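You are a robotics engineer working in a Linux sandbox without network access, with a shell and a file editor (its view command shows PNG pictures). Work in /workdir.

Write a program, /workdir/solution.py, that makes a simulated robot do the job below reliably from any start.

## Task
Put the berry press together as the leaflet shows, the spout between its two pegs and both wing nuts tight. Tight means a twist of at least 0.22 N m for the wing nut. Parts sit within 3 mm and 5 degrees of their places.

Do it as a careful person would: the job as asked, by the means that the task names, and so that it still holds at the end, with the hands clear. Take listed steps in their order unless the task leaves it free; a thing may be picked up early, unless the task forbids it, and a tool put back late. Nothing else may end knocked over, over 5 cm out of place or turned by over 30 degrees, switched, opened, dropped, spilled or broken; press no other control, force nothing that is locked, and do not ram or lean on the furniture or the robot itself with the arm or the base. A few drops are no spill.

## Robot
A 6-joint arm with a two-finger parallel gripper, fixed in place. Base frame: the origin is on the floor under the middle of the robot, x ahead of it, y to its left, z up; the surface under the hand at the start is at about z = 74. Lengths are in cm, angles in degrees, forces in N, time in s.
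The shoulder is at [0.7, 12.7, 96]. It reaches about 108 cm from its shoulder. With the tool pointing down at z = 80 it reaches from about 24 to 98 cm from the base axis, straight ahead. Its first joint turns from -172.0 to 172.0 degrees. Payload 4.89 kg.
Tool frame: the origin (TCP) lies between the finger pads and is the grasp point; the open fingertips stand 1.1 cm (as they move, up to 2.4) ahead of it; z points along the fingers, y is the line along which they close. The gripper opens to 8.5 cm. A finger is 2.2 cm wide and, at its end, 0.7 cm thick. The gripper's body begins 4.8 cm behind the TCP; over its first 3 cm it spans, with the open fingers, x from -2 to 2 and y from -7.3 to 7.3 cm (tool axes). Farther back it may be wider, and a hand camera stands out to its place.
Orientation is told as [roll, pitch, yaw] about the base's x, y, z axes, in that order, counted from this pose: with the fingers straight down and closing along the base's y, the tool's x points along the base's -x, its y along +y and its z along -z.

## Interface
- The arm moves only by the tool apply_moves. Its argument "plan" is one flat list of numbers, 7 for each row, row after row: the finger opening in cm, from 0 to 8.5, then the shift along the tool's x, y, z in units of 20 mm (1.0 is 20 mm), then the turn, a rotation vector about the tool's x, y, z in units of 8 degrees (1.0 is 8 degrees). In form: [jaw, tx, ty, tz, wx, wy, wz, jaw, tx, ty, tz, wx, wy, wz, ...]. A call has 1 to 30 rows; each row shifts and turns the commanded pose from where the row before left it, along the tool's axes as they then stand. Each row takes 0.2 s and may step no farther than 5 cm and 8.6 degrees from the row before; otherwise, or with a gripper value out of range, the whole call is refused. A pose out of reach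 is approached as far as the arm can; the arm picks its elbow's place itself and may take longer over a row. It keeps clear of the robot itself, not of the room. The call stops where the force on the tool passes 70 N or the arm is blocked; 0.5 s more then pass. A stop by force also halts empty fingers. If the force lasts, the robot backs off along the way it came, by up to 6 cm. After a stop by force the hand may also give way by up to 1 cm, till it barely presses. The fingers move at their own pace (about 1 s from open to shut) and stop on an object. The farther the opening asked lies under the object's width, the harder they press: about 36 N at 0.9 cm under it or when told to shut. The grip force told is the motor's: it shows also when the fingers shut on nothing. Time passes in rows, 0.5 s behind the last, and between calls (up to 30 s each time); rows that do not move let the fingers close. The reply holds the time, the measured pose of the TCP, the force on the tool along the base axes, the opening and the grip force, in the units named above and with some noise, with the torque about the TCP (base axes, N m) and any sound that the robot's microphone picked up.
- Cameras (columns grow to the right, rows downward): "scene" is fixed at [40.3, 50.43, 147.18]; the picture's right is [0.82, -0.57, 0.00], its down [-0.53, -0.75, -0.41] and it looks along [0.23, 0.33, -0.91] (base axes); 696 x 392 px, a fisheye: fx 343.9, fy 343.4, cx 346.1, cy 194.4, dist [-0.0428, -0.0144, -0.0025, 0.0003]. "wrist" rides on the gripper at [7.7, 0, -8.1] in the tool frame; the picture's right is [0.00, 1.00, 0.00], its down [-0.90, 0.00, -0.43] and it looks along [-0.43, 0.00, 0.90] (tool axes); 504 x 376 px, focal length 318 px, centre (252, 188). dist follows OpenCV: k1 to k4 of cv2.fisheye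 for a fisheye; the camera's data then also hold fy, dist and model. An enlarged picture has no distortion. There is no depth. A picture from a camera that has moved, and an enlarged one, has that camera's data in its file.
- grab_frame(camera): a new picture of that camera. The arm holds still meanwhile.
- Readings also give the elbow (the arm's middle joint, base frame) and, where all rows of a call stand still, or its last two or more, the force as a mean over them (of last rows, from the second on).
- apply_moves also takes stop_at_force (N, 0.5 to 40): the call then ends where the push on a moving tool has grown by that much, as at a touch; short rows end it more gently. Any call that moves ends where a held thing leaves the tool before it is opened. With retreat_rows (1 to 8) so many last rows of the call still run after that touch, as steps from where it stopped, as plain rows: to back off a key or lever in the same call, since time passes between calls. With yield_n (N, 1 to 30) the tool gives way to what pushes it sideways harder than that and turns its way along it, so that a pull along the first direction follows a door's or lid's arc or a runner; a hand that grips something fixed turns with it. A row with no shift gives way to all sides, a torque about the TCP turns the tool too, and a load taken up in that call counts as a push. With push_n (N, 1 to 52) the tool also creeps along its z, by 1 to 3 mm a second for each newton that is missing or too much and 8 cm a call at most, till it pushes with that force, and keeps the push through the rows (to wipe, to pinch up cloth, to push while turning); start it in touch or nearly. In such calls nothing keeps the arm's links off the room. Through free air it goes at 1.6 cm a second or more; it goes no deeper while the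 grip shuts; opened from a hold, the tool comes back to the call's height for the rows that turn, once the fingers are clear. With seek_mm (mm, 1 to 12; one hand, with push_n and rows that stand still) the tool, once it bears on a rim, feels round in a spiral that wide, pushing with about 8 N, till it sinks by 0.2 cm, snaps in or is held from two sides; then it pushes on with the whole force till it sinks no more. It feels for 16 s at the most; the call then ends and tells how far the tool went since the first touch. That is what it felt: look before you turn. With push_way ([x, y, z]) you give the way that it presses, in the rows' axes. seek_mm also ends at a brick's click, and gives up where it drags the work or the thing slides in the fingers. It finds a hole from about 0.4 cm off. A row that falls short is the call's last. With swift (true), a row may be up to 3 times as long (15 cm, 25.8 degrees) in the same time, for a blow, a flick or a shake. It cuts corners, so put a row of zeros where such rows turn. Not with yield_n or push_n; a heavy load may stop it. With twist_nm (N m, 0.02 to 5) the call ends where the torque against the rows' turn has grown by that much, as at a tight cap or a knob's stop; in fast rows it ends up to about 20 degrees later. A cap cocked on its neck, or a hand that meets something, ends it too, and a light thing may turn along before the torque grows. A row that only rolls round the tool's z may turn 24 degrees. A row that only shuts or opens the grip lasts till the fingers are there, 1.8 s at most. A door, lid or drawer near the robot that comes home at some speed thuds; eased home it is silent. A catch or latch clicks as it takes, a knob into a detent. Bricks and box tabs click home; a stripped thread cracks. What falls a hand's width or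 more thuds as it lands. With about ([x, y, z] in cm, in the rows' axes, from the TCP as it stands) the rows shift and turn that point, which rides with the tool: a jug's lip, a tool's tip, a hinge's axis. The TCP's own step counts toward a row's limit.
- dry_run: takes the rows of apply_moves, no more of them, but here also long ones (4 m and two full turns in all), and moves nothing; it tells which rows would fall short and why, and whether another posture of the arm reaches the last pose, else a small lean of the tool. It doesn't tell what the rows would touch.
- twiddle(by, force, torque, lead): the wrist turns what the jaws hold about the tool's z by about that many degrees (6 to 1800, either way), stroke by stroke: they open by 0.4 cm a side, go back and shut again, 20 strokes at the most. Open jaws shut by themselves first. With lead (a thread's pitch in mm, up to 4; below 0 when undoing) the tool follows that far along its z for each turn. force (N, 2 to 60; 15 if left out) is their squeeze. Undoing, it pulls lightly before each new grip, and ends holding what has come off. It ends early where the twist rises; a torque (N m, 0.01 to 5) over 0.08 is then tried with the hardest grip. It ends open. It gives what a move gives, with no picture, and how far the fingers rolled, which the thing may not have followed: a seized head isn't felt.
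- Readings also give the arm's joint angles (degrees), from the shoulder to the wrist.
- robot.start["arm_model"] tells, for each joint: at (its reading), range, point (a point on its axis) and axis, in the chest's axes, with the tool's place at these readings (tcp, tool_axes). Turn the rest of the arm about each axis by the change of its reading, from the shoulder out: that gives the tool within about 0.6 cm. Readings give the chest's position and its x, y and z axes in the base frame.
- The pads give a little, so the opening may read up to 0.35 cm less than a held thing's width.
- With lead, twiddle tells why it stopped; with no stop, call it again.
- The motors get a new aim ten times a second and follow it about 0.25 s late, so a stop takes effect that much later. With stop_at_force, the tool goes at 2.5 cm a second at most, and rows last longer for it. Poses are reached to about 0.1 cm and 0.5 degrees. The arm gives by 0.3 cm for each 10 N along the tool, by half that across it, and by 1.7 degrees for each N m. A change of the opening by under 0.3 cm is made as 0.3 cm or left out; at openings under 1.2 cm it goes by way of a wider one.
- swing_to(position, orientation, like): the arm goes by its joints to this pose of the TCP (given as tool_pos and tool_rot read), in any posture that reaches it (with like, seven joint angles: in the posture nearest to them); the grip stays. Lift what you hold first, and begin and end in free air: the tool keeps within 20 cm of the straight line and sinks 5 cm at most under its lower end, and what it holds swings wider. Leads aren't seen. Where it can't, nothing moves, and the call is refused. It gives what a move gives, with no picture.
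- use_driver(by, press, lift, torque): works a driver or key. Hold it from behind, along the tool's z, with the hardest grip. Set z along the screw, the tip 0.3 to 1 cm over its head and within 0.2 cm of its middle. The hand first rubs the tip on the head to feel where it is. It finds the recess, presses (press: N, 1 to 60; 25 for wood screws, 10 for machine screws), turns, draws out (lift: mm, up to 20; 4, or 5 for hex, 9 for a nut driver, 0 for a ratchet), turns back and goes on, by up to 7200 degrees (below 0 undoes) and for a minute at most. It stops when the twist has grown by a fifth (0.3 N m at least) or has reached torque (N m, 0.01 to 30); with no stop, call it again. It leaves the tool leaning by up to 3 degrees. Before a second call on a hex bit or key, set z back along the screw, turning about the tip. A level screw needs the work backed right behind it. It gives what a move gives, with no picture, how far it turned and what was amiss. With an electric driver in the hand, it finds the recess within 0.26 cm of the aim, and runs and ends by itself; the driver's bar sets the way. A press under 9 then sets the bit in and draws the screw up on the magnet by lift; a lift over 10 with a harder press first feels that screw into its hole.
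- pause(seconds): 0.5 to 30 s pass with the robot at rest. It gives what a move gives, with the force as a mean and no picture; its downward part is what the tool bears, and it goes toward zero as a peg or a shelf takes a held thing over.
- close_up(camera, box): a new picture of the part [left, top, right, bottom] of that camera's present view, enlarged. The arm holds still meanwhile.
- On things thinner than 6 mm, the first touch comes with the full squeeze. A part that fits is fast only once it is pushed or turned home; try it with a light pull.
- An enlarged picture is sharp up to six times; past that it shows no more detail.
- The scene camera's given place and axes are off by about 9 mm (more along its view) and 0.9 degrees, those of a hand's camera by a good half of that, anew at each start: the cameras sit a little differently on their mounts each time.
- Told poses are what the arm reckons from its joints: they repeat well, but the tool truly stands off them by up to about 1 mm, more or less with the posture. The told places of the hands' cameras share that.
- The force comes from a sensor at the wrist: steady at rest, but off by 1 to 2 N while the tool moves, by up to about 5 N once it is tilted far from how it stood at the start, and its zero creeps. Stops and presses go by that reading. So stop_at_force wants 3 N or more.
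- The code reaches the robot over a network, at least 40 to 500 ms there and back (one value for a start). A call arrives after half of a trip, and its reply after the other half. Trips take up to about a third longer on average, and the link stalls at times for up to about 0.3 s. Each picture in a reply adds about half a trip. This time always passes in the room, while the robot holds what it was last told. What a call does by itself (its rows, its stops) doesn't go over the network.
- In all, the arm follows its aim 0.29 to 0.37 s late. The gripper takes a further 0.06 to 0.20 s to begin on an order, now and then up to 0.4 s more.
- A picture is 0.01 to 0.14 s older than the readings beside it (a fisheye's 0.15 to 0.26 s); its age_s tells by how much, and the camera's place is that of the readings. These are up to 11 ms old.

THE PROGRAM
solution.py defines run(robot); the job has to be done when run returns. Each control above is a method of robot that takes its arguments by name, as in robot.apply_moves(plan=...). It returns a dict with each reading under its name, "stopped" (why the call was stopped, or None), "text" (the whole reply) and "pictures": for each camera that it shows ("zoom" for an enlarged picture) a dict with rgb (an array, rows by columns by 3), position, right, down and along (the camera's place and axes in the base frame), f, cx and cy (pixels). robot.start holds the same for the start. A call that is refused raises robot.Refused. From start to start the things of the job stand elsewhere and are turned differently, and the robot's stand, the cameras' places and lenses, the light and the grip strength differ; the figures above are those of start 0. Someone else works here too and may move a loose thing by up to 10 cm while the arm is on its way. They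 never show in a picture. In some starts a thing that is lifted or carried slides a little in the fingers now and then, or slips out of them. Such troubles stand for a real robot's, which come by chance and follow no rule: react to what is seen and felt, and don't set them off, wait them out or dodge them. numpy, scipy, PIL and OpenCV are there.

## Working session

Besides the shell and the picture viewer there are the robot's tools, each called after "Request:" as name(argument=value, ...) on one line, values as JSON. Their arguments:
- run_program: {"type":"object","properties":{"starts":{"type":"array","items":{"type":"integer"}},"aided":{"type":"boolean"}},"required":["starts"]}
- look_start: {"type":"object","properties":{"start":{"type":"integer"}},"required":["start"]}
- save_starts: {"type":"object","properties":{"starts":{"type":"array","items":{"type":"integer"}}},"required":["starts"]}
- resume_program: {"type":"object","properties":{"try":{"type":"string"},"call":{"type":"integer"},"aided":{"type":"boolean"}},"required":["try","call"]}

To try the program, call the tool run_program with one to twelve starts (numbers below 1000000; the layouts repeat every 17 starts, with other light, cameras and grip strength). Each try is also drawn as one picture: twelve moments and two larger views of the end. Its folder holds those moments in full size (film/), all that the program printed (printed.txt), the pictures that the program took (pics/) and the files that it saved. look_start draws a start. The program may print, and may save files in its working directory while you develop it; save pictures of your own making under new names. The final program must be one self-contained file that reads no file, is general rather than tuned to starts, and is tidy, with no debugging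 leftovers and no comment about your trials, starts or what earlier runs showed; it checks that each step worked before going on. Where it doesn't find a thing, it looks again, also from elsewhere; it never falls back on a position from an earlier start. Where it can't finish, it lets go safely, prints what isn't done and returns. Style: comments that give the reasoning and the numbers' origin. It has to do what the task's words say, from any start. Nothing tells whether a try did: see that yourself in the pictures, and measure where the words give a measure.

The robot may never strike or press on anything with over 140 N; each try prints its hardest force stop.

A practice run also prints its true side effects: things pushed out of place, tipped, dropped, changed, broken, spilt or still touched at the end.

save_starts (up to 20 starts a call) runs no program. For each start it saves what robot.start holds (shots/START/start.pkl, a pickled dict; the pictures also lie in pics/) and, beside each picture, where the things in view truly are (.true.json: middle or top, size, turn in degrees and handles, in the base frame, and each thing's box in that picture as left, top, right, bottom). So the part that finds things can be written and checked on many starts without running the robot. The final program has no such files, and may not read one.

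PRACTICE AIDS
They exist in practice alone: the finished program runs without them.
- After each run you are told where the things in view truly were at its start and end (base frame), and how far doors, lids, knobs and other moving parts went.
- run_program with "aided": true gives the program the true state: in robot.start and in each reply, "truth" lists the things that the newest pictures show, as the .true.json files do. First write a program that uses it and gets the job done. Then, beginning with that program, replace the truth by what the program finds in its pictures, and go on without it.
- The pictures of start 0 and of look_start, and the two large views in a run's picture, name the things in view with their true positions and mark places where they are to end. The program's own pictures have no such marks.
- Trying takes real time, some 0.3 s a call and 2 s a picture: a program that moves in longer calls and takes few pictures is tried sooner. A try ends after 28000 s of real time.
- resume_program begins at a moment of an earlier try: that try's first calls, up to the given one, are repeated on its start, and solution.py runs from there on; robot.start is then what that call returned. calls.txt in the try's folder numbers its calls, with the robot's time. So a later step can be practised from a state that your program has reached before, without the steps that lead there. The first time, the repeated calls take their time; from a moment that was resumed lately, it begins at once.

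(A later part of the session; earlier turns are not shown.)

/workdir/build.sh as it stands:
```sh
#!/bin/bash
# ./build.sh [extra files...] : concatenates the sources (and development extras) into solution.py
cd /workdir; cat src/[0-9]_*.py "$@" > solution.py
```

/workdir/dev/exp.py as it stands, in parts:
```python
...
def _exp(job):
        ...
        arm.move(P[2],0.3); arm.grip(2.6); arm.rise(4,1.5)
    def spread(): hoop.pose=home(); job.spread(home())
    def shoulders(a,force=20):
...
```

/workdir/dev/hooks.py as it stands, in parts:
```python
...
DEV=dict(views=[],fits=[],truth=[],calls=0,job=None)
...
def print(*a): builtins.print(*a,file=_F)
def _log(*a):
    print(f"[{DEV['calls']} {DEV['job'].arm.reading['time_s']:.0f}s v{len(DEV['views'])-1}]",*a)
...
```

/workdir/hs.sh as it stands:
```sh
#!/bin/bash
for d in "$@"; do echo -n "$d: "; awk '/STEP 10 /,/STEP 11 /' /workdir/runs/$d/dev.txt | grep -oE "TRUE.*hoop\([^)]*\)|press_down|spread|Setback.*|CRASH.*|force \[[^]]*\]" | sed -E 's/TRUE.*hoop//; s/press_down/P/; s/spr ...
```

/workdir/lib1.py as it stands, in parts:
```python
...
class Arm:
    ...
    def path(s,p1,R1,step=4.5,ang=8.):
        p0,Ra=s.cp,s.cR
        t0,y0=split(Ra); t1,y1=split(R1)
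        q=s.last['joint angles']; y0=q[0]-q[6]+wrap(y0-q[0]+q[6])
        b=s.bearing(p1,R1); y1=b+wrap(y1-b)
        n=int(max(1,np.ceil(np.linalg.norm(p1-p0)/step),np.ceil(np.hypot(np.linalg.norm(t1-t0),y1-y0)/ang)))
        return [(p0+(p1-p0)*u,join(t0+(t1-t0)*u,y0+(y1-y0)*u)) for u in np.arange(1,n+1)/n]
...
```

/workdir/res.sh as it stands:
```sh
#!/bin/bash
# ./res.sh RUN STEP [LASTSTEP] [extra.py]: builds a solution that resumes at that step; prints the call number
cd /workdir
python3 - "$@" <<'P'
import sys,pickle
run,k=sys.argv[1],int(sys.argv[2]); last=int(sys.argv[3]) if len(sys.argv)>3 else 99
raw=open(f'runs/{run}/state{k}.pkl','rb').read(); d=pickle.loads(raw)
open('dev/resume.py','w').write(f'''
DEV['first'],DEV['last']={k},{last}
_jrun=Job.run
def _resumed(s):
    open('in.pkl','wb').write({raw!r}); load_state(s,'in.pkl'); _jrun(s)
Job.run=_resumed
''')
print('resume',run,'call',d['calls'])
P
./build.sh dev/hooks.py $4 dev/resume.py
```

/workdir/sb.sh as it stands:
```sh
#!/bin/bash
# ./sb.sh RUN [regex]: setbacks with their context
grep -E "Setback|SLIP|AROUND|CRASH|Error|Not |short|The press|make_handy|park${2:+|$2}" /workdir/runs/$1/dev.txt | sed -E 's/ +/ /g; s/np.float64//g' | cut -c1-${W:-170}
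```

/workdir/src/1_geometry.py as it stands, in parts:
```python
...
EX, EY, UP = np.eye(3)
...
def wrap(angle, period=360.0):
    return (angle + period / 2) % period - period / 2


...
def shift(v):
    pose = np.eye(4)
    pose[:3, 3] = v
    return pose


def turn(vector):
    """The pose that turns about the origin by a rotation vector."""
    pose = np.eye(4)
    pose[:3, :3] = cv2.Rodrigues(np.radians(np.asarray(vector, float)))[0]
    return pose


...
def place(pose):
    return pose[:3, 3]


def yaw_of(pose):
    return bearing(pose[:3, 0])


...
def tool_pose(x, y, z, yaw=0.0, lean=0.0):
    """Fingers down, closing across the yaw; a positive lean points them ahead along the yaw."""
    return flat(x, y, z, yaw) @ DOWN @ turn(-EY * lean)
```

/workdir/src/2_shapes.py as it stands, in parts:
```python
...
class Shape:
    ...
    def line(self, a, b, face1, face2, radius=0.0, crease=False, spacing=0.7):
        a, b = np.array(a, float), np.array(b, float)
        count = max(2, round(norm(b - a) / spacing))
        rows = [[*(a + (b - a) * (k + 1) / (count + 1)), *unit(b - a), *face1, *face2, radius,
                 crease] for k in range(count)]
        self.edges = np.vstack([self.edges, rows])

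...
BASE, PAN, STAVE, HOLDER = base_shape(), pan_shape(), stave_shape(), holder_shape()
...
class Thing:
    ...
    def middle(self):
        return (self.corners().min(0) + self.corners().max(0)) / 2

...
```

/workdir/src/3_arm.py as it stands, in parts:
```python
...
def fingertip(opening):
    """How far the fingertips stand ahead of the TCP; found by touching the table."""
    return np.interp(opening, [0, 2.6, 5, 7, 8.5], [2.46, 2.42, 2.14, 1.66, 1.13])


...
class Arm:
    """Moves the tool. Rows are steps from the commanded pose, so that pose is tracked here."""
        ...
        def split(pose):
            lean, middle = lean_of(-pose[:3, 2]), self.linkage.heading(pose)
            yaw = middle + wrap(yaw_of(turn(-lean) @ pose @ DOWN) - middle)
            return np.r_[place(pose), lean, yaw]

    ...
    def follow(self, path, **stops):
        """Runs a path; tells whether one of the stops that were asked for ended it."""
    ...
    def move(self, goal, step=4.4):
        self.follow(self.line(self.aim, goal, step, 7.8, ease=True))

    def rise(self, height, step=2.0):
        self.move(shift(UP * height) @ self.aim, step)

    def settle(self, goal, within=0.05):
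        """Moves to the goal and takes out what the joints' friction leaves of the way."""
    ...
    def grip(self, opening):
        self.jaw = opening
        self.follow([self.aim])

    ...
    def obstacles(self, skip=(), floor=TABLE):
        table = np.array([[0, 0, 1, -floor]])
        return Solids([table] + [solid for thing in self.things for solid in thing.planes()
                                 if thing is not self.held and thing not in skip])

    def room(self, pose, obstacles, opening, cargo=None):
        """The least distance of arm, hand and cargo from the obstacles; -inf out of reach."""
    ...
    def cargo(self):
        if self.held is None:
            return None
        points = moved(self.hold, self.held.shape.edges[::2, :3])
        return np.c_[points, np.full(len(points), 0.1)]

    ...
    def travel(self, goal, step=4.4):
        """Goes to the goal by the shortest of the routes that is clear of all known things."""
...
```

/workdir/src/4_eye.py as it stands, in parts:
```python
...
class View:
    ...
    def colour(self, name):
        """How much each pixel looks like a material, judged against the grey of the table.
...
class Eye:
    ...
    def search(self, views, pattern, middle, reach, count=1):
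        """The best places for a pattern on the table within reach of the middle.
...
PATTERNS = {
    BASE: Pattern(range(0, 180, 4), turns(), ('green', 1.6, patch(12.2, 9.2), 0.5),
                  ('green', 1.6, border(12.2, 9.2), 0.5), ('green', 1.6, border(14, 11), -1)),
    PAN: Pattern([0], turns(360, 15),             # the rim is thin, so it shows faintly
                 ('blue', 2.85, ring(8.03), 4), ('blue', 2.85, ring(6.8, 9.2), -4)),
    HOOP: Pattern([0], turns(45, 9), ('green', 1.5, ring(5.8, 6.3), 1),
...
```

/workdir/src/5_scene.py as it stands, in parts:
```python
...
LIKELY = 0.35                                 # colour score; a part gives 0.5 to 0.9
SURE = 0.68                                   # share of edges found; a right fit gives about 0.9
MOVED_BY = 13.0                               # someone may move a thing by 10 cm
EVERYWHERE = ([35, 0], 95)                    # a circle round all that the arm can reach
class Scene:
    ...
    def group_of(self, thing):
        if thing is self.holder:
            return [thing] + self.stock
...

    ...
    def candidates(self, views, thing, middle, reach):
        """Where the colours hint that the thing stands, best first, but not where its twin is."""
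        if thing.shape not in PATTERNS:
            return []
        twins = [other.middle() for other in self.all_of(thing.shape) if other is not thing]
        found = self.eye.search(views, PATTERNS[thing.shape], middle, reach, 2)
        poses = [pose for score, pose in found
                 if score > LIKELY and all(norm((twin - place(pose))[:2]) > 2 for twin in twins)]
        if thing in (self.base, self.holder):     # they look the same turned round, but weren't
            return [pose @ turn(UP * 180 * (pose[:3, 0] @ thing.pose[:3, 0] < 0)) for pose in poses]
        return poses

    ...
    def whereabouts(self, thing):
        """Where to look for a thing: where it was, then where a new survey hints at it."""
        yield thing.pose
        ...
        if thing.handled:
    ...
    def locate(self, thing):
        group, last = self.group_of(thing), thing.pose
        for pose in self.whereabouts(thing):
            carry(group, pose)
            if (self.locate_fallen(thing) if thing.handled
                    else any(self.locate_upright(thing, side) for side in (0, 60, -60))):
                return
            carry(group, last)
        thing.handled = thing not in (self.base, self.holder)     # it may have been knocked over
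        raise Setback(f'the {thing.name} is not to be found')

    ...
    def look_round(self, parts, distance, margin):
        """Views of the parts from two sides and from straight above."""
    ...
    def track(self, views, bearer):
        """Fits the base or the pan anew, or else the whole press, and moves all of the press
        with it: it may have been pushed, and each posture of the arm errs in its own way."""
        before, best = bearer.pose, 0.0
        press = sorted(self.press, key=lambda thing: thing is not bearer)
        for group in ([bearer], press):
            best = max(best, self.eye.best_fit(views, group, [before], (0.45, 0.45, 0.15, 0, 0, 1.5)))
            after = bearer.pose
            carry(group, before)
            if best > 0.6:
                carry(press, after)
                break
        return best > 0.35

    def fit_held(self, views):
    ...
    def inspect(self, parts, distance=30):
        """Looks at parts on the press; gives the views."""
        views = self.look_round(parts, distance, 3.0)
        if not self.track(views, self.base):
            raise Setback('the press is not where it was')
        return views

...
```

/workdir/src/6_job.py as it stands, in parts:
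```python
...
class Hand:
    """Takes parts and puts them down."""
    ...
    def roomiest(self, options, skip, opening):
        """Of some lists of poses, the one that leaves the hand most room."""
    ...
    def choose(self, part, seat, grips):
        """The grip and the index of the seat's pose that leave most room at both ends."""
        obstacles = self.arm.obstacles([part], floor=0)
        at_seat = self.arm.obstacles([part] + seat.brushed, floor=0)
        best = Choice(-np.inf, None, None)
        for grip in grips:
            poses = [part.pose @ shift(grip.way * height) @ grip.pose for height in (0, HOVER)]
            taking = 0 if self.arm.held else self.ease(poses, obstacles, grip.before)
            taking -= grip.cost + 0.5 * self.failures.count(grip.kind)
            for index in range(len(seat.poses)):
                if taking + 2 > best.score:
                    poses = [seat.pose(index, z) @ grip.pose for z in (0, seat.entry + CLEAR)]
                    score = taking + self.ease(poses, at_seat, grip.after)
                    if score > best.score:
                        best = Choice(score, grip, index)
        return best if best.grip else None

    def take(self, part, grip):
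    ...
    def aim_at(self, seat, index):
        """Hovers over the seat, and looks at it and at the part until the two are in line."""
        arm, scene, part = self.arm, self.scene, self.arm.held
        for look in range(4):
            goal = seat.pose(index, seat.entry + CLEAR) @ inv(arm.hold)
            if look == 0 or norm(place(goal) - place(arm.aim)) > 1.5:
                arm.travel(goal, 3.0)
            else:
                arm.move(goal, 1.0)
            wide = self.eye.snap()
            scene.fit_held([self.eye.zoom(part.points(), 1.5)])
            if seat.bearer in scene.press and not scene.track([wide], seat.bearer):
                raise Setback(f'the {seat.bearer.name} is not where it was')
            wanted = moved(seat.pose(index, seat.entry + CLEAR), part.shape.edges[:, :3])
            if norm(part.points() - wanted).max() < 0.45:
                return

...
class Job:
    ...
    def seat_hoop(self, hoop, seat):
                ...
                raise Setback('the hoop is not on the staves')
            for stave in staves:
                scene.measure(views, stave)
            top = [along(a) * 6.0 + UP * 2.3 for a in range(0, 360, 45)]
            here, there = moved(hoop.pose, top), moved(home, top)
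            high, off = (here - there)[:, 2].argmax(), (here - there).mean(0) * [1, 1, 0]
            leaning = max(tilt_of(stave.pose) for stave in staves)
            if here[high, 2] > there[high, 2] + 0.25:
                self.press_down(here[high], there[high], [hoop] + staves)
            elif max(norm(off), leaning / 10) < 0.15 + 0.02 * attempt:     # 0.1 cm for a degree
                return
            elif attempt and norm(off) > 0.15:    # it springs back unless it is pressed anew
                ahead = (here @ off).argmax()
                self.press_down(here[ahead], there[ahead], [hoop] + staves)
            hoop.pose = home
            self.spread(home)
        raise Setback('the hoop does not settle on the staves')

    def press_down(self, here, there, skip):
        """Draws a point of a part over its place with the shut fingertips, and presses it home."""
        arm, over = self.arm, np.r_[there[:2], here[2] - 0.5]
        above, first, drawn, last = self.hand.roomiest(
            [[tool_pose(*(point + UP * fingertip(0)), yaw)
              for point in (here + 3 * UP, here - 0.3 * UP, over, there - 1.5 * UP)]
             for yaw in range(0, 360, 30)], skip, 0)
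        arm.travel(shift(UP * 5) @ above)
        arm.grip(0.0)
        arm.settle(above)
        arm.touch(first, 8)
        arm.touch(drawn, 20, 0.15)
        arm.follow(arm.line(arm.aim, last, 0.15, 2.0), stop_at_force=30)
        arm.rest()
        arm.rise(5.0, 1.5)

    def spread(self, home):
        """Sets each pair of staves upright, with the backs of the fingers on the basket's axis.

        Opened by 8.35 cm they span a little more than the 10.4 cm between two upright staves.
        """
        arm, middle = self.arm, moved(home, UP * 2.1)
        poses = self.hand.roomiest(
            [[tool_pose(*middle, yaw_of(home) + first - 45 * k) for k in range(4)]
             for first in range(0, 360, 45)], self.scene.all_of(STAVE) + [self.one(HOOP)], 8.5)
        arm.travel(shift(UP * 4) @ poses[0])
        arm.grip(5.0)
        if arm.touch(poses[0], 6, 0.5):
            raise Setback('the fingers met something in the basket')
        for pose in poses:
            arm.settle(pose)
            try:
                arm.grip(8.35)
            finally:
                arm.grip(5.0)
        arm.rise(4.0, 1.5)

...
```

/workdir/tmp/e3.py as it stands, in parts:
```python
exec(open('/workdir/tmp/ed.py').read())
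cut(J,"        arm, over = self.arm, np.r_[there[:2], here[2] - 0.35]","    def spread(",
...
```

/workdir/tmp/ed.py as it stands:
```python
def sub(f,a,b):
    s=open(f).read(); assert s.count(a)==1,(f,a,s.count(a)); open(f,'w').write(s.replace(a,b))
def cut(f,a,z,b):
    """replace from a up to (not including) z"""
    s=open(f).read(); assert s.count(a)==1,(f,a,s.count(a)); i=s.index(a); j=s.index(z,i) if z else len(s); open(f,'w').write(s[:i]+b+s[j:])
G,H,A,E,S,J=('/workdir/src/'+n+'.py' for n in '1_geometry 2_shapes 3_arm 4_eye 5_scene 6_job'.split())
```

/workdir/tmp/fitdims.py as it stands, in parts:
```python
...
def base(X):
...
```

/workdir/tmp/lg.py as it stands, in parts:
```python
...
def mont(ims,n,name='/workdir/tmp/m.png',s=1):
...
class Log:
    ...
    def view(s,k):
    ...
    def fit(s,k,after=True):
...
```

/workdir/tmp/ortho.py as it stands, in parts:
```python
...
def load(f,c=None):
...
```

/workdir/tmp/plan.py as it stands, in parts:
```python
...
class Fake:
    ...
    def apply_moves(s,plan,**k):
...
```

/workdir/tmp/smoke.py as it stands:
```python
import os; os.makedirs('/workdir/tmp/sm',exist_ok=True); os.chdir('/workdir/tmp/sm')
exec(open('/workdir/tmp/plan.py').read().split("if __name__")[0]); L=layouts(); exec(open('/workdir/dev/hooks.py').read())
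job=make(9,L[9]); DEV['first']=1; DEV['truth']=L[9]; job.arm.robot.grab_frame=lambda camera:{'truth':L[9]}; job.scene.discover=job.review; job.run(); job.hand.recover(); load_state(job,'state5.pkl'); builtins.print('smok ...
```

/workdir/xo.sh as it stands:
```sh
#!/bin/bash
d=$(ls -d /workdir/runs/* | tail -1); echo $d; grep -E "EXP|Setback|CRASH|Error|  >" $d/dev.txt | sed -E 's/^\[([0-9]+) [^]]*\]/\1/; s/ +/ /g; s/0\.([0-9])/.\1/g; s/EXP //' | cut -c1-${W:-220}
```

```bash
cd /workdir && ./xo.sh
```

```text
/workdir/runs/064_start10
309 start [.64 .67 .79] [-5.1 1. .7] s0(.02,-.06) s45(.09,.06) s90(.08,.02) s135(.02,.04) s180(-.56,-.11) s225(-.14,.01) s270(-.04,.11) s315(-.23,-.06)
320 f 1.27 [.8 .1 2.3] [ .04 .01 -.01]
322 f 1.27 [ 1. -.4 35.1] [ .29 -.01 1.57]
335 clamp(225) [ .09 .77 -0. ] [-.3 .1 -.3] s0(.25,.02) s45(.21,.05) s90(-.00,.01) s135(-.08,.05) s180(.07,-.11) s225(-.17,.02) s270(.16,.13) s315(-.40,-.07)
343 f [-.1 0. .7] [-.01 .02 .08]
345 f [-.5 .1 1.9] [-.01 .02 .13]
347 f [-3.4 -.4 27. ] [.06 .06 1.37]
358 press(225,1.5) [ .09 .75 -.01] [-.2 .2 -.1] s0(.24,-.02) s45(.06,.02) s90(.01,-.01) s135(-.07,.02) s180(.06,-.07) s225(-.15,.06) s270(.19,.14) s315(-.46,-.08)
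396 spread() [-.04 .46 0. ] [-.2 .2 -1. ] s0(.13,-.04) s45(.14,.04) s90(.08,.03) s135(.09,.02) s180(.22,.05) s225(-.19,-.01) s270(-.28,.09) s315(-.23,-.10)
```

```bash
cd /workdir && for r in 062 063 064; do echo $r; grep TRUE runs/${r}_start10/dev.txt | sed -E 's/ +/ /g; s/,-?0\.[01] t/ t/g; s/0\.([0-9])/.\1/g; s/^[^T]*TRUE//' | cut -c1-250; done
```

```text
062
 hoop(.54,.75,.89 w1 t5) pan(-.09,-.07,.02 w0 t0) s0(-.07,-.10 t0) s135(.05,.09 t1) s180(-.16,-.04 t3) s225(-.41,-.04 t6) s270(-.30,-.09 t3) s315(-.15,-.08 t1) s45(.01,.05 t0) s90(.07,.10 t0)
 hoop(.25,-.10,.21 w-2 t2) pan(-.11,-.07,.04 w0 t0) s0(-.08,-.10 t0) s135(-.04,-.00 t1) s180(-.01,-.04 t1) s225(-.00,-.05 t0) s270(.06,-.04 t0) s315(-.06,.00 t0) s45(-.10,.06 t0) s90(-.07,.11 t0)
 hoop(.17,-.17,.32 w-0 t2) pan(-.11,-.07,.05 w-0 t0) s0(-.08,-.10 t0) s135(-.04,-.10 t2) s180(.07,.03 t1) s225(.00,-.06 t0) s270(-.01,-.11 t0) s315(-.06,-.00 t0) s45(-.10,.06 t0) s90(-.07,.11 t1)
 hoop(.11,.04,.13 w1 t1) pan(-.03,.00,.06 w0 t0) s0(-.07,-.10 t0) s135(.05,-.01 t0) s180(.06,.03 t1) s225(-.01,.05 t1) s270(-.02,-.10 t0) s315(-.05,.01 t0) s45(.01,.05 t0) s90(.00,.03 t0)
 hoop(.05,-.17,.13 w1 t0) pan(-.09,-.07,.06 w-0 t0) s0(-.06,-.10 t0) s135(-.06,.08 t1) s180(.04,.03 t0) s225(-.02,-.04 t0) s270(-.01,-.09 t0) s315(-.04,.01 t0) s45(-.08,.04 t0) s90(-.07,.09 t0)
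 hoop(.05,-.17,.13 w1 t0) pan(-.09,-.07,.06 w-0 t0) s0(-.06,-.10 t0) s135(-.06,.08 t1) s180(.04,.03 t0) s225(-.02,-.04 t0) s270(-.01,-.09 t0) s315(-.04,.01 t0) s45(-.08,.04 t0) s90(-.07,.09 t0)
063
 hoop(.54,.75,.90 w1 t5) pan(-.10,-.07,.03 w0 t0) s0(-.07,-.10 t0) s135(.05,.09 t1) s180(-.16,-.04 t3) s225(-.41,-.05 t6) s270(-.30,-.10 t3) s315(-.15,-.09 t1) s45(.01,.05 t0) s90(.07,.10 t0)
 hoop(.48,.53,.11 w-0 t0) pan(-.09,-.08,.04 w-0 t0) s0(-.06,-.11 t0) s135(.04,.08 t0) s180(-.17,-.04 t3) s225(-.31,-.14 t5) s270(-.22,-.02 t3) s315(-.04,-.09 t0) s45(.01,.03 t0) s90(-.01,.15 t0)
 hoop(-.17,.18,.12 w-1 t0) pan(-.10,-.07,.05 w-0 t0) s0(-.07,-.10 t0) s135(.05,.09 t0) s180(.13,.10 t1) s225(.09,-.15 t0) s270(-.08,-.17 t1) s315(-.15,-.09 t0) s45(-.09,.05 t0) s90(-.07,.10 t0)
 hoop(-.09,.12,.13 w-0 t0) pan(-.02,-.14,.06 w1 t0) s0(.01,-.17 t0) s135(-.05,.18 t0) s180(.12,.24 t1) s225(.08,.15 t0) s270(.05,-.02 t2) s315(-.05,-.08 t1) s45(-.18,.05 t0) s90(-.14,.16 t0)
 hoop(-.03,.07,.13 w-0 t0) pan(-.03,-.11,.06 w1 t0) s0(.00,-.15 t0) s135(-.03,.17 t0) s180(.05,.29 t1) s225(.07,.13 t0) s270(.03,-.03 t1) s315(.03,-.07 t0) s45(-.17,.06 t0) s90(-.12,.17 t0)
 hoop(-.03,.07,.13 w-0 t0) pan(-.03,-.11,.06 w1 t0) s0(.00,-.15 t0) s135(-.03,.17 t0) s180(.05,.29 t1) s225(.07,.13 t0) s270(.03,-.03 t1) s315(.03,-.07 t0) s45(-.17,.06 t0) s90(-.12,.17 t0)
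064
 hoop(.54,.74,.89 w1 t5) pan(-.09,-.07,.02 w-0 t0) s0(-.06,-.11 t0) s135(.04,.09 t1) s180(-.16,-.04 t3) s225(-.41,-.04 t6) s270(-.29,-.09 t3) s315(-.14,-.09 t1) s45(.01,.04 t0) s90(.06,.09 t0)
 hoop(-.03,.75,.11 w-0 t0) pan(-.11,-.07,.04 w-0 t0) s0(-.22,-.10 t1) s135(-.04,.09 t1) s180(.13,-.04 t0) s225(-.21,-.16 t4) s270(-.30,-.11 t4) s315(-.26,-.20 t3) s45(.01,.05 t0) s90(-.00,.17 t0)
 hoop(-.02,.75,.12 w-0 t0) pan(-.09,-.06,.05 w-0 t0) s0(-.07,-.10 t0) s135(-.05,-.02 t1) s180(.12,-.05 t0) s225(-.22,-.15 t4) s270(-.30,-.10 t4) s315(-.25,-.08 t3) s45(.02,.05 t0) s90(.08,.09 t0)
 hoop(-.17,.49,.13 w-1 t0) pan(-.10,-.04,.06 w-0 t0) s0(-.08,-.07 t0) s135(.07,.07 t0) s180(.13,.07 t1) s225(-.03,-.07 t1) s270(-.18,-.11 t2) s315(-.27,-.08 t2) s45(-.07,.07 t0) s90(-.04,.10 t0)
 hoop(-.17,.49,.13 w-1 t0) pan(-.10,-.04,.06 w-0 t0) s0(-.08,-.07 t0) s135(.07,.07 t0) s180(.13,.07 t1) s225(-.03,-.07 t1) s270(-.18,-.11 t2) s315(-.27,-.08 t2) s45(-.07,.07 t0) s90(-.04,.10 t0)
```

```bash
cd /workdir && cat > tmp/e4.py <<'EOF'
exec(open('/workdir/tmp/ed.py').read())
cut(J,"    def press_down(","    def spread(",
'''    def press_down(self, point, height, skip):
        """Presses a point of a part down to that height with the shut fingertips. The arm gives,
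        so an aim that lies 1.5 cm deeper makes a push of about 25 N."""
        arm = self.arm
        above, below = self.hand.roomiest(
            [[tool_pose(*point[:2], z + fingertip(0), yaw) for z in (point[2] + 1, height - 1.5)]
             for yaw in range(0, 360, 30)], skip, 0)
        arm.travel(shift(UP * 7) @ above)
        arm.grip(0.0)
        arm.settle(above)
        arm.follow(arm.line(above, below, 0.15, 2.0) + [below] * 4, stop_at_force=30)
        arm.rise(5.0, 1.5)

''')
sub(J,"self.press_down(here[high], there[high], [hoop] + staves)","self.press_down(here[high], there[high, 2], [hoop] + staves)")
sub(J,"self.press_down(here[ahead], there[ahead], [hoop] + staves)","self.press_down(here[ahead], there[ahead, 2], [hoop] + staves)")
sub(J,"        for pose in poses:\n            arm.settle(pose)\n","        for pose in poses + poses[-2::-1]:    # the hoop drags some along as it finds the middle\n            arm.settle(pose)\n")
EOF
python3 tmp/e4.py;  ./res.sh 059_start10 10 10; for k in 4 1 15; do python3 -c "import pickle;print($k,pickle.load(open('runs/059_start$k/state10.pkl','rb'))['calls'])"; done
```

```text
resume 059_start10 call 299
4 298
1 314
15 608
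```

Request:
resume_program(try="059_start10", call=299, aided=true)

```text
start 10: the program ran to its end; ended at 743 s after 99 calls; force stops 0; side effects: none; picture: runs/065_start10/film.png
truly, at the start (base frame, cm): juice pan middle [86.7, 6.7, 75.4], turned -38.0 degrees; press stave middle [31.9, 39.0, 80.3], turned 40.0 degrees; press stave middle [35.1, 35.1, 80.3], turned 40.0 degrees; press stave middle [38.3, 31.3, 80.3], turned 40.0 degrees; press stave middle [41.5, 27.5, 80.3], turned 40.0 degrees; press stave middle [37.1, 43.3, 80.3], turned 40.0 degrees; press stave middle [40.3, 39.5, 80.3], turned 40.0 degrees; press stave middle [43.5, 35.7, 80.3], turned 40.0 degrees; press stave middle [46.7, 31.8, 80.3], turned 40.0 degrees; basket hoop middle [54.0, 49.6, 75.1], turned 53.0 degrees; press ram middle [26.7, 51.5, 80.0], turned -100.0 degrees; press beam middle [58.9, -1.0, 75.1], turned -56.0 degrees; wing nut middle [98.4, -11.2, 75.2], turned 169.0 degrees; stave holder middle [39.3, 35.4, 75.4], turned -50.0 degrees; berry press base middle [65.8, 25.5, 84.8], turned -45.0 degrees
truly, at the end (base frame, cm): juice pan middle [64.3, 24.1, 78.0], turned -45.0 degrees; press stave middle [61.6, 21.3, 82.5], turned 135.0 degrees; press stave middle [59.9, 25.5, 82.5], turned 90.0 degrees; press stave middle [71.3, 25.5, 82.5], turned -90.0 degrees; press stave middle [61.6, 29.4, 82.5], turned -135.0 degrees; press stave middle [65.6, 19.7, 82.5], turned 0.0 degrees; press stave middle [65.6, 31.1, 82.5], turned 0.0 degrees; press stave middle [69.6, 29.5, 82.5], turned -45.0 degrees; press stave middle [69.6, 21.3, 82.5], turned -135.0 degrees; basket hoop middle [65.7, 25.4, 87.2], turned 0.0 degrees; press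 ram middle [26.7, 51.5, 80.0], turned -100.0 degrees; press beam middle [58.9, -1.0, 75.1], turned -56.0 degrees; wing nut middle [92.9, -15.9, 75.2], turned 88.0 degrees; wing nut middle [98.4, -11.2, 75.2], turned 169.0 degrees; berry press base middle [65.8, 25.5, 84.8], turned -45.0 degrees; leaflet middle [87.8, 56.4, 87.3], turned -43.0 degrees
```

```bash
cd /workdir && ./res.sh 059_start14 10 10
```

```text
resume 059_start14 call 279
```

Request:
resume_program(try="059_start14", call=279, aided=true)

```text
start 14: the program ran to its end; ended at 917 s after 224 calls; force stops 0; side effects: none; picture: runs/066_start14/film.png
truly, at the start (base frame, cm): juice pan middle [95.8, 27.5, 75.4], turned -43.0 degrees; press stave middle [36.8, 51.5, 80.3], turned 60.0 degrees; press stave middle [41.1, 49.0, 80.3], turned 60.0 degrees; press stave middle [45.5, 46.5, 80.3], turned 60.0 degrees; press stave middle [49.8, 44.1, 80.3], turned 60.0 degrees; press stave middle [40.2, 57.4, 80.3], turned 60.0 degrees; press stave middle [44.5, 54.9, 80.3], turned 60.0 degrees; press stave middle [48.9, 52.4, 80.3], turned 60.0 degrees; press stave middle [53.2, 50.0, 80.3], turned 60.0 degrees; basket hoop middle [61.6, 62.8, 75.1], turned 153.0 degrees; press ram middle [45.7, 76.7, 80.0], turned -116.0 degrees; press beam middle [98.1, 11.2, 75.1], turned 47.0 degrees; wing nut middle [108.5, 5.1, 75.2], turned -55.0 degrees; berry press base middle [69.3, 36.1, 84.8], turned -45.0 degrees
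truly, at the end (base frame, cm): juice pan middle [68.0, 34.8, 78.0], turned -45.0 degrees; press stave middle [65.3, 32.1, 82.5], turned 134.0 degrees; press stave middle [63.6, 36.1, 82.5], turned 90.0 degrees; press stave middle [75.0, 36.1, 82.5], turned -90.0 degrees; press stave middle [65.3, 40.1, 82.5], turned -136.0 degrees; press stave middle [69.3, 30.4, 82.5], turned 0.0 degrees; press stave middle [69.4, 41.8, 82.5], turned 180.0 degrees; press stave middle [73.4, 40.1, 82.5], turned -45.0 degrees; press stave middle [73.3, 32.1, 82.5], turned 44.0 degrees; basket hoop middle [69.4, 36.2, 87.2], turned 89.0 degrees; press ram middle [45.7, 76.7, 80.0], turned -116.0 degrees; press beam middle [98.1, 11.2, 75.1], turned 47.0 degrees; berry press base middle [69.3, 36.1, 84.8], turned -45.0 degrees; leaflet middle [94.4, 60.1, 87.3], turned -45.0 degrees; stave holder middle [45.0, 50.7, 75.4], turned -30.0 degrees
```

```bash
cd /workdir && ./hs.sh 065_start10 066_start14; for r in 065_start10 066_start14; do grep TRUE runs/${r}/dev.txt | tail -1| sed -E 's/ +/ /g; s/,-?0\.[01] t/ t/g; s/0\.([0-9])/.\1/g; s/^[^T]*TRUE//' | cut -c1-250; done
```

```text
065_start10: (0.26,0.47,1.08 w1 t5) P S (-0.03,-0.11,0.11 w-0 t0) (-0.03,-0.11,0.11 w-0 t0) 
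066_start14: (-1.00,0.04,0.88 w-0 t5) P S (-0.01,0.20,0.10 w-1 t1) P S (-0.09,0.12,0.09 w-1 t1) P S (-0.07,0.14,0.09 w-1 t1) (-0.07,0.14,0.09 w-1 t1) 
 hoop(-.03,-.11,.11 w-0 t0) pan(-.10,-.22,.04 w-0 t0) s0(-.07,-.25 t1) s135(-.06,.20 t1) s180(.06,.18 t0) s225(.20,-.05 t1) s270(.21,-.03 t0) s315(.06,-.20 t0) s45(-.20,.04 t0) s90(-.15,.17 t0)
 hoop(-.07,.14,.09 w-1 t1) pan(-.07,-.04,.02 w-0 t0) s0(-.12,-.01 t0) s135(.05,-.05 t0) s180(.03,.00 t0) s225(.05,-.05 t0) s270(-.04,-.08 t1) s315(-.05,-.06 t0) s45(-.05,.04 t0) s90(.02,-.00 t0)
```

```bash
cd /workdir && cat > tmp/t_b.py <<'EOF'
exec(open('/workdir/tmp/lg.py').read().split("if __name__")[0])
L=Log('059_start14'); f,V,G=L.fit(206); base=[t for t in L.eye.things if t.shape is BASE][0]
for vs in ([127],[128],[129],range(130,145)):
    V=[L.view(k) for k in vs]
    print([(round(float(s),2),np.round(place(p)-place(base.pose),1),round(wrap(yaw_of(p)-yaw_of(base.pose),180))) for s,p in L.eye.search(V,PATTERNS[BASE],base.middle(),13,2)])
mont([np.uint8(L.view(k).image) for k in (127,128,129)]+[np.uint8(np.dstack([L.view(k).colour('green')*255]*3)) for k in (127,128,129)],3,s=0.7)
EOF
python3 tmp/t_b.py
```

```text
[(0.25, array([0.6, 0.1, 0. ]), -3), (-1.0, array([-27., -27.,   0.]), 45)]
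[(0.25, array([0.1, 0.1, 0. ]), 1), (-1.0, array([-27., -27.,   0.]), -87)]
[(0.29, array([0.1, 0.1, 0. ]), 1), (-1.0, array([-27., -27.,   0.]), -47)]
[(0.46, array([0.1, 0.1, 0. ]), 1), (-1.0, array([-27., -27.,   0.]), 45)]
```

View /workdir/tmp/m.png

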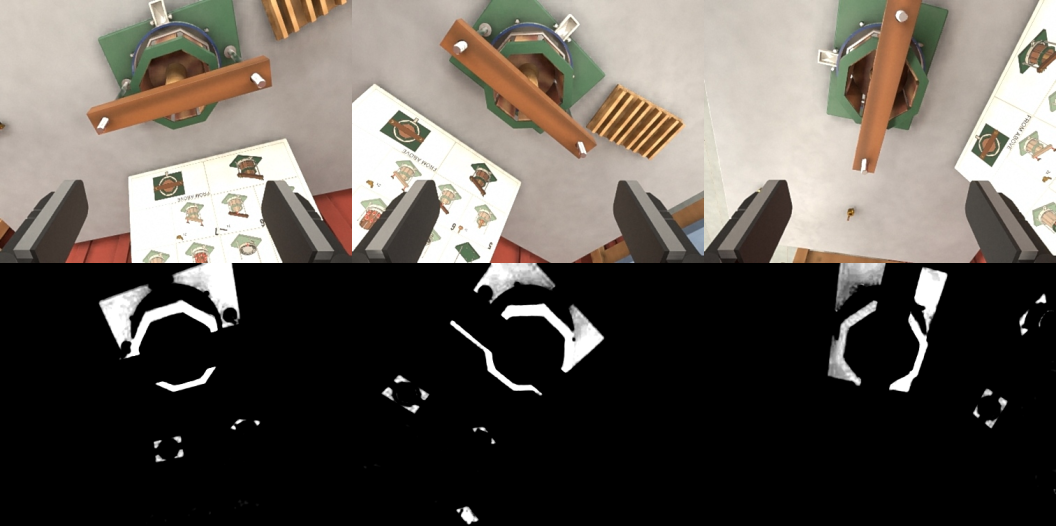

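```bash
cd /workdir && cat > tmp/e5.py <<'EOF'
exec(open('/workdir/tmp/ed.py').read())
sub(S,"""        poses = [pose for score, pose in found
                 if score > LIKELY and all(""","""        likely = LIKELY / 3 if thing is self.base else LIKELY     # the press hides most of it
        poses = [pose for score, pose in found
                 if score > likely and all(""")
sub(S,"""        group, last = self.group_of(thing), thing.pose
        for pose in self.whereabouts(thing):""","""        if thing is self.base and self.track(self.look_round([thing], 38, 3), thing) > TRACKED:
            return
        group, last = self.group_of(thing), thing.pose
        for pose in self.whereabouts(thing):""")
sub(S,"            if best > 0.6:\n","            if best > TRACKED:\n")
sub(S,"        return best > 0.35\n","        return best\n")
sub(S,'errs in its own way."""','errs in its own way.\n        Gives the share of the edges that were found."""')
sub(S,"        if not self.track(views, self.base):","        if self.track(views, self.base) < GONE:")
sub(S,"MOVED_BY = 13.0 ","TRACKED, GONE = 0.6, 0.35                     # the same for the press, whose parts shade each other\nMOVED_BY = 13.0 ")
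sub(J,"and not scene.track([wide], seat.bearer):","and scene.track([wide], seat.bearer) < GONE:")
EOF
python3 tmp/e5.py
cat > dev/drop.py <<'EOF'

# deliberate drops: step -> (share of the way, tilt)
_rng=np.random.default_rng(1)
def _drops(job):
    seed=int(abs(job.scene.base.pose[0,3])*10)+SALT; r=np.random.default_rng(seed)
    return {k:(r.uniform(0,SHARE),r.choice(TILTS)) for k in STEPS}
_follow=Arm.follow; _aim=Hand.aim_at
def aim_at(s,seat,index):
    D=DEV.setdefault('drops',_drops(DEV['job']))
    if seat.bearer.name!='table' and DEV['step'] in D: DEV['drop']=D.pop(DEV['step'])
    return _aim(s,seat,index)
def follow(s,path,**k):
    d=DEV.pop('drop',None)
    if d is None: return _follow(s,path,**k)
    _follow(s,path[:max(1,int(len(path)*d[0]))]); _log('DROP',d)
    for sg in (1,-1):
        g=shift(UP*2)@s.aim@turn(EY*d[1]*sg)
        if d[1] and s.room(g,s.obstacles(),s.gap,s.cargo())>0.5: s.move(g); break
    s.reading=s.robot.apply_moves(plan=[s.gap+0.7,0,0,0,0,0,0]); s.jaw=0.0; return _follow(s,[s.aim])
Hand.aim_at=aim_at; Arm.follow=follow
EOF
(cat dev/drop.py; echo "STEPS,SHARE,TILTS,SALT=(1,4,9,10,11,12,13,14),0.75,(0,0,25),0") > dev/exp.py; python3 tmp/smoke.py; ./build.sh dev/hooks.py dev/exp.py
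```

```text
smoke ok 4490
```

Request:
run_program(starts=[7,11,3,5], aided=true)

```text
start 7: the program ran to its end; ended at 1672 s after 898 calls; force stops 0; side effects: none; picture: runs/067_start7/film.png
truly, at the start (base frame, cm): juice pan middle [72.6, 18.5, 75.4], turned -41.0 degrees; press stave middle [20.6, 48.7, 80.3], turned 47.0 degrees; press stave middle [24.2, 45.3, 80.3], turned 47.0 degrees; press stave middle [27.9, 41.8, 80.3], turned 47.0 degrees; press stave middle [31.5, 38.4, 80.3], turned 47.0 degrees; press stave middle [25.3, 53.7, 80.3], turned 47.0 degrees; press stave middle [28.9, 50.2, 80.3], turned 47.0 degrees; press stave middle [32.6, 46.8, 80.3], turned 47.0 degrees; press stave middle [36.2, 43.3, 80.3], turned 47.0 degrees; basket hoop middle [46.7, 61.0, 75.1], turned 97.0 degrees; press ram middle [36.8, 78.5, 80.0], turned 151.0 degrees; press beam middle [82.3, 10.2, 75.1], turned 46.0 degrees; wing nut middle [73.5, -7.8, 75.2], turned -164.0 degrees; wing nut middle [98.9, 13.0, 75.2], turned 37.0 degrees
truly, at the end (base frame, cm): juice pan middle [53.8, 34.8, 78.0], turned -45.0 degrees; press stave middle [29.5, 44.5, 77.3], turned 70.0 degrees; press stave middle [49.4, 36.0, 82.5], turned 90.0 degrees; press stave middle [60.8, 36.1, 82.5], turned -90.0 degrees; press stave middle [51.1, 40.0, 82.5], turned -135.0 degrees; press stave middle [55.1, 30.3, 82.5], turned 0.0 degrees; press stave middle [55.0, 41.8, 82.5], turned 0.0 degrees; press stave middle [59.1, 40.1, 82.5], turned -45.0 degrees; press stave middle [59.1, 32.0, 82.5], turned -135.0 degrees; basket hoop middle [46.8, 61.1, 75.1], turned 97.0 degrees; press ram middle [36.8, 78.5, 80.0], turned 151.0 degrees; press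 beam middle [82.3, 10.2, 75.1], turned 46.0 degrees; wing nut middle [73.5, -7.8, 75.2], turned -164.0 degrees; wing nut middle [98.9, 13.0, 75.2], turned 37.0 degrees

start 11: the program ran to its end; ended at 767 s after 447 calls; force stops 0; side effects: none; picture: runs/067_start11/film.png
truly, at the start (base frame, cm): juice pan middle [87.4, 19.4, 75.4], turned 135.0 degrees; press stave middle [37.6, 55.6, 80.3], turned 29.0 degrees; press stave middle [40.0, 51.2, 80.3], turned 29.0 degrees; press stave middle [42.4, 46.8, 80.3], turned 29.0 degrees; press stave middle [44.8, 42.4, 80.3], turned 29.0 degrees; press stave middle [43.6, 58.9, 80.3], turned 29.0 degrees; press stave middle [46.0, 54.5, 80.3], turned 29.0 degrees; press stave middle [48.3, 50.1, 80.3], turned 29.0 degrees; press stave middle [50.7, 45.7, 80.3], turned 29.0 degrees; basket hoop middle [62.5, 63.2, 75.1], turned 65.0 degrees; press ram middle [48.0, 74.9, 80.0], turned -149.0 degrees; press beam middle [93.2, 6.0, 75.1], turned 47.0 degrees; wing nut middle [83.8, -14.1, 75.2], turned -61.0 degrees; wing nut middle [94.8, -5.6, 75.2], turned -44.0 degrees
truly, at the end (base frame, cm): juice pan middle [64.5, 31.3, 78.0], turned -45.0 degrees; press stave middle [37.6, 55.6, 80.3], turned 29.0 degrees; press stave middle [40.0, 51.2, 80.3], turned 29.0 degrees; press stave middle [42.4, 46.8, 80.3], turned 29.0 degrees; press stave middle [61.7, 36.6, 82.5], turned -135.0 degrees; press stave middle [43.6, 58.9, 80.3], turned 29.0 degrees; press stave middle [46.0, 54.5, 80.3], turned 29.0 degrees; press stave middle [67.1, 42.1, 78.4], turned 76.0 degrees; press stave middle [69.8, 28.6, 82.5], turned -135.0 degrees; basket hoop middle [62.5, 63.2, 75.1], turned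 65.0 degrees; press ram middle [48.0, 74.9, 80.0], turned -149.0 degrees; press beam middle [93.2, 6.0, 75.1], turned 47.0 degrees; leaflet middle [92.5, 48.5, 87.3], turned -41.0 degrees; berry press base middle [65.8, 32.5, 84.8], turned -45.0 degrees; stave holder middle [44.2, 50.7, 75.4], turned -61.0 degrees

start 3: the program ran to its end; ended at 754 s after 480 calls; force stops 0; side effects: none; picture: runs/067_start3/film.png
truly, at the start (base frame, cm): juice pan middle [89.5, 33.6, 75.4], turned -20.0 degrees; press stave middle [33.9, 63.0, 80.3], turned 19.0 degrees; press stave middle [35.5, 58.2, 80.3], turned 19.0 degrees; press stave middle [37.1, 53.5, 80.3], turned 19.0 degrees; press stave middle [38.7, 48.7, 80.3], turned 19.0 degrees; press stave middle [40.3, 65.1, 80.3], turned 19.0 degrees; press stave middle [41.9, 60.4, 80.3], turned 19.0 degrees; press stave middle [43.5, 55.7, 80.3], turned 19.0 degrees; press stave middle [45.1, 50.9, 80.3], turned 19.0 degrees; basket hoop middle [52.4, 76.5, 75.1], turned 159.0 degrees; press ram middle [36.1, 88.3, 80.0], turned 48.0 degrees; press beam middle [73.1, 11.9, 75.1], turned 84.0 degrees; wing nut middle [95.9, 2.3, 75.2], turned 45.0 degrees; wing nut middle [102.1, 13.1, 75.2], turned 167.0 degrees; stave holder middle [39.5, 56.9, 75.4], turned -71.0 degrees; berry press base middle [62.2, 43.1, 84.8], turned -45.0 degrees
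truly, at the end (base frame, cm): juice pan middle [60.9, 41.9, 78.0], turned -45.0 degrees; press stave middle [33.9, 63.0, 80.3], turned 19.0 degrees; press stave middle [35.5, 58.2, 80.3], turned 19.0 degrees; press stave middle [37.1, 53.5, 80.3], turned 19.0 degrees; press stave middle [58.2, 47.2, 82.5], turned -134.0 degrees; press stave middle [40.3, 65.1, 80.3], turned 19.0 degrees; press stave middle [41.9, 60.4, 80.3], turned 19.0 degrees; press stave middle [43.6, 55.8, 80.3], turned 19.0 degrees; press stave middle [66.3, 39.2, 82.5], turned -135.0 degrees; basket hoop middle [52.4, 76.5, 75.1], turned 159.0 degrees; press beam middle [73.1, 11.9, 75.1], turned 84.0 degrees; wing nut middle [95.9, 2.3, 75.2], turned 45.0 degrees; wing nut middle [102.1, 13.1, 75.2], turned 167.0 degrees; short log middle [-17.5, 109.1, 75.0], turned -45.0 degrees; short log middle [-13.7, 112.9, 75.0], turned -45.0 degrees; feeder gable middle [-2.0, 117.9, 77.5], turned -45.0 degrees

start 5: the program ran to its end; ended at 891 s after 522 calls; force stops 0; side effects: none; picture: runs/067_start5/film.png
truly, at the start (base frame, cm): juice pan middle [67.7, 19.8, 75.4], turned -45.0 degrees; press stave middle [22.0, 54.9, 80.3], turned 48.0 degrees; press stave middle [25.7, 51.5, 80.3], turned 48.0 degrees; press stave middle [29.5, 48.2, 80.3], turned 48.0 degrees; press stave middle [33.2, 44.9, 80.3], turned 48.0 degrees; press stave middle [26.5, 60.0, 80.3], turned 48.0 degrees; press stave middle [30.3, 56.6, 80.3], turned 48.0 degrees; press stave middle [34.0, 53.3, 80.3], turned 48.0 degrees; press stave middle [37.7, 50.0, 80.3], turned 48.0 degrees; basket hoop middle [35.2, 75.6, 75.1], turned 131.0 degrees; press ram middle [15.6, 64.6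, 80.0], turned -15.0 degrees; press beam middle [78.6, 14.0, 75.1], turned 45.0 degrees; wing nut middle [76.6, 1.6, 75.2], turned -32.0 degrees; wing nut middle [88.9, 30.6, 75.2], turned 81.0 degrees; stave holder middle [29.9, 52.4, 75.4], turned -42.0 degrees; berry press base middle [51.6, 39.6, 84.8], turned -45.0 degrees
truly, at the end (base frame, cm): juice pan middle [50.4, 38.4, 78.0], turned -45.0 degrees; press stave middle [22.0, 54.9, 80.3], turned 48.0 degrees; press stave middle [25.7, 51.5, 80.3], turned 48.0 degrees; press stave middle [29.5, 48.2, 80.3], turned 48.0 degrees; press stave middle [47.6, 43.7, 82.5], turned -135.0 degrees; press stave middle [26.5, 60.0, 80.3], turned 48.0 degrees; press stave middle [30.3, 56.6, 80.3], turned 48.0 degrees; press stave middle [52.4, 54.6, 75.7], turned -135.0 degrees; press stave middle [55.6, 35.6, 82.5], turned 45.0 degrees; basket hoop middle [35.2, 75.6, 75.1], turned 131.0 degrees; press ram middle [15.6, 64.6, 80.0], turned -15.0 degrees; press beam middle [78.6, 14.0, 75.1], turned 45.0 degrees; wing nut middle [76.6, 1.6, 75.2], turned -32.0 degrees; wing nut middle [88.9, 30.6, 75.2], turned 81.0 degrees; leaflet middle [71.4, 65.5, 87.3], turned -56.0 degrees; berry press base middle [51.6, 39.6, 84.8], turned -45.0 degrees
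```

```bash
cd /workdir; for k in 7 11 3 5; do echo "== $k"; W=210 ./sb.sh 067_start$k 'fallen\?|cpu|DROP' | awk '!s[substr($0,index($0,"]")+1)]++' | head -40; done
```

```text
== 7
Setback: the fingers met something over the pan.
[73 142s v20] AROUND [('pan', 77.7, 21.4, 75.4, -42.0, 0)]
[111 222s v32] fallen? False [73.8 19.8 74. ] err(-5.13,-2.94,0.02 w0.9 t0.0/0)
[178 343s v53] fallen? False [78.5 22.5 74. ] err(0.80,-0.70,0.02 w42.0 t0.0/0)
[196 386s v59] fallen? True [78.7 22.7 74. ] err(-0.22,-0.04,0.06 w0.0 t0.3/0)
[207 409s v60] DROP (0.0550969608109276, np.int64(0))
[209 413s v60] SLIP pan [78.4 22.7 74.1] tool [83.51, 28.44, 82.77]
Setback: the pan slipped out of the fingers.
[211 413s v60] AROUND [('pan', 77.8, 21.5, 75.4, -41.0, 0)]
[239 467s v69] fallen? True [78.7 22.7 74.1] err(-0.28,-0.13,0.16 w-0.2 t0.8/0)
[344 676s v86] DROP (0.11859620483109154, np.int64(0))
[346 680s v86] SLIP stave [33.7 48.7 74. ] tool [33.7, 48.7, 95.08]
Setback: the stave slipped out of the fingers.
[348 680s v86] AROUND [('holder', 28.4, 46.0, 75.4, -44.0, 0), ('stave', 28.9, 50.2, 80.3, 46.0, 0), ('stave', 37.1, 53.9, 75.7, -59.0, 77)]
[380 736s v97] fallen? True [32.4 51.1 74.5] err(-0.10,-0.13,0.09 w-0.9 t76.5/77)
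[380 736s v97] make_handy stave
[435 838s v109] fallen? True [32.2 61.9 74. ] err(-0.17,-0.17,0.00 w-0.5 t0.1/0)
[569 1086s v132] DROP (0.2174545194769672, np.int64(0))
[571 1090s v132] SLIP stave [21.8 47.5 74. ] tool [21.77, 47.46, 92.07]
[573 1090s v132] AROUND [('holder', 28.4, 46.0, 75.4, -44.0, 0), ('stave', 29.5, 44.5, 77.3, 70.0, 90)]
[616 1167s v146] fallen? False [21.8 47.5 74. ] err(-7.72,2.98,2.21 w-18.6 t0.3/90)
[683 1288s v167] fallen? False [103.8 -23.5 75.9] err(41.64,-60.01,-7.13 w-81.0 t95.5/0)
Setback: the stave is not to be found.
[685 1288s v167] AROUND [('stave', 29.5, 44.5, 77.3, 70.0, 90)]
Setback: the camera finds no place to see the stave from.
Not done: stand the staves in, put the hoop on, put the ram in, put the beam on, run the wing nuts on, tighten the wing nuts, look it over.
cpu 164s
== 11
[77 141s v20] DROP (0.6361019908670157, np.int64(25))
[80 147s v20] SLIP pan [66. 29.6 77.8] tool [73.15, 32.46, 107.36]
Setback: the pan slipped out of the fingers.
[82 147s v20] AROUND [('pan', 63.4, 31.0, 79.0, -94.0, 7)]
[110 197s v29] fallen? True [65.2 30.8 77.6] err(0.02,0.03,0.02 w0.2 t6.7/7)
[208 385s v46] DROP (0.5261603575907025, np.int64(25))
[211 390s v46] SLIP stave [58.9 45.4 74.8] tool [63.55, 44.43, 100.89]
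Setback: the stave slipped out of the fingers.
[213 390s v46] AROUND [('stave', 61.7, 36.6, 82.5, -135.0, 0), ('stave', 67.1, 42.1, 78.4, 76.0, 90)]
[245 439s v57] fallen? True [72.4 40.8 78.4] err(-0.04,-0.05,0.04 w0.5 t89.8/90)
[245 439s v57] make_handy stave
Setback: there is no way to hold the stave.
[247 439s v57] AROUND [('stave', 67.1, 42.1, 78.4, 76.0, 90)]
[278 494s v68] fallen? True [72.4 40.7 78.5] err(-0.04,-0.05,0.08 w0.7 t89.7/90)
[311 547s v79] fallen? True [61.7 43.4 78.4] err(-0.04,-0.05,0.02 w-0.2 t89.7/90)
[344 600s v90] fallen? True [72.4 40.7 78.4] err(-0.04,-0.05,0.04 w0.5 t89.8/90)
[377 653s v101] fallen? True [61.7 43.4 78.4] err(-0.05,-0.05,0.04 w0.0 t89.8/90)
[410 706s v112] fallen? True [72.4 40.7 78.5] err(-0.03,-0.05,0.07 w0.5 t89.8/90)
[443 760s v123] fallen? True [61.7 43.4 78.4] err(-0.05,-0.05,0.05 w0.3 t90.0/90)
Not done: stand the staves in, put the hoop on, put the ram in, put the beam on, run the wing nuts on, tighten the wing nuts, look it over.
cpu 94s
== 3
[75 122s v20] DROP (0.13904650870811683, np.int64(0))
[77 124s v20] SLIP pan [88. 34.5 74. ] tool [81.24, 30.76, 88.22]
Setback: the pan slipped out of the fingers.
[79 124s v20] AROUND [('pan', 86.9, 32.6, 75.4, -18.0, 0)]
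[108 172s v29] fallen? True [87.5 34.3 74. ] err(0.05,0.02,0.05 w-0.1 t0.2/0)
[212 357s v46] DROP (0.17921184632278206, np.int64(0))
[214 360s v46] SLIP stave [43.6 55.8 74. ] tool [43.52, 55.77, 99.14]
Setback: the stave slipped out of the fingers.
[216 360s v46] AROUND [('holder', 39.5, 56.9, 75.4, -71.0, 0), ('stave', 35.5, 58.2, 80.3, 19.0, 0), ('stave', 37.1, 53.5, 80.3, 19.0, 0), ('stave', 41.9, 60.4, 80.3, 19.0, 0), ('stave', 43.5, 55.8, 80.3, 19.0,
[257 424s v60] fallen? False [43.6 55.8 74. ] err(-0.04,-0.04,-0.79 w-0.6 t0.4/0)
[323 526s v81] fallen? False [18.4 97.5 75.4] err(-12.14,38.53,-3.21 w-53.3 t72.0/0)
Setback: the stave is not to be found.
[325 526s v81] AROUND []
[356 578s v92] fallen? True [ 9. 91.9 78.5] err(-20.52,31.03,0.69 w66.9 t63.3/0)
[356 578s v92] make_handy stave
Setback: the stave is not where it was.
Setback: the camera finds no place to see the stave from.
Not done: stand the staves in, put the hoop on, put the ram in, put the beam on, run the wing nuts on, tighten the wing nuts, look it over.
cpu 80s
== 5
[75 131s v20] DROP (0.4944103968108132, np.int64(25))
[78 136s v20] SLIP pan [60.8 23.6 77.4] tool [64.88, 30.35, 104.5]
Setback: the pan slipped out of the fingers.
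[80 136s v20] AROUND []
[118 206s v32] fallen? False [60.8 23.6 77.4] err(-5.88,4.16,3.35 w-0.5 t24.9/0)
[177 293s v50] fallen? True [66.1 19.9 74.1] err(-0.05,0.07,0.11 w-0.2 t0.5/0)
[277 488s v67] DROP (0.7145806612182934, np.int64(0))
[279 491s v67] SLIP stave [60.1 48.5 74. ] tool [60.09, 48.45, 101.79]
Setback: the stave slipped out of the fingers.
[281 491s v67] AROUND [('stave', 52.4, 54.6, 75.7, -135.0, 90)]
[314 544s v78] fallen? True [56.3 50.8 75.7] err(0.00,0.06,-0.01 w0.0 t90.0/90)
[314 544s v78] make_handy stave
Setback: there is no way to hold the stave.
[348 600s v89] fallen? True [56.3 50.8 75.7] err(-0.02,0.04,-0.00 w0.2 t89.9/90)
[382 656s v100] fallen? True [56.3 50.8 75.7] err(-0.01,0.06,-0.01 w0.1 t89.9/90)
[416 713s v111] fallen? True [56.3 50.8 75.7] err(0.01,0.07,-0.01 w0.1 t89.9/90)
[450 770s v122] fallen? True [56.3 50.8 75.7] err(0.01,0.06,-0.01 w0.1 t89.9/90)
[484 827s v133] fallen? True [56.3 50.8 75.7] err(-0.02,0.06,0.00 w0.2 t89.8/90)
[518 885s v144] fallen? True [56.3 50.8 75.7] err(0.00,0.05,-0.01 w0.1 t89.9/90)
Not done: stand the staves in, put the hoop on, put the ram in, put the beam on, run the wing nuts on, tighten the wing nuts, look it over.
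cpu 114s
```

```bash
cd /workdir && cat > tmp/mv.py <<'EOF'
exec(open('/workdir/tmp/lg.py').read().split("if __name__")[0])
# mv.py ncols scale run:view ...
I=[]; C={}
for a in sys.argv[3:]:
    r,k=a.split(':'); L=C.get(r) or C.setdefault(r,Log(r)); I.append(np.uint8(L.view(int(k)).image))
mont(I,int(sys.argv[1]),s=float(sys.argv[2]))
EOF
python3 tmp/mv.py 3 0.75 067_start7:143 067_start7:146 067_start3:60 067_start11:57 067_start5:78 067_start3:92
```

```text
(no output)
```

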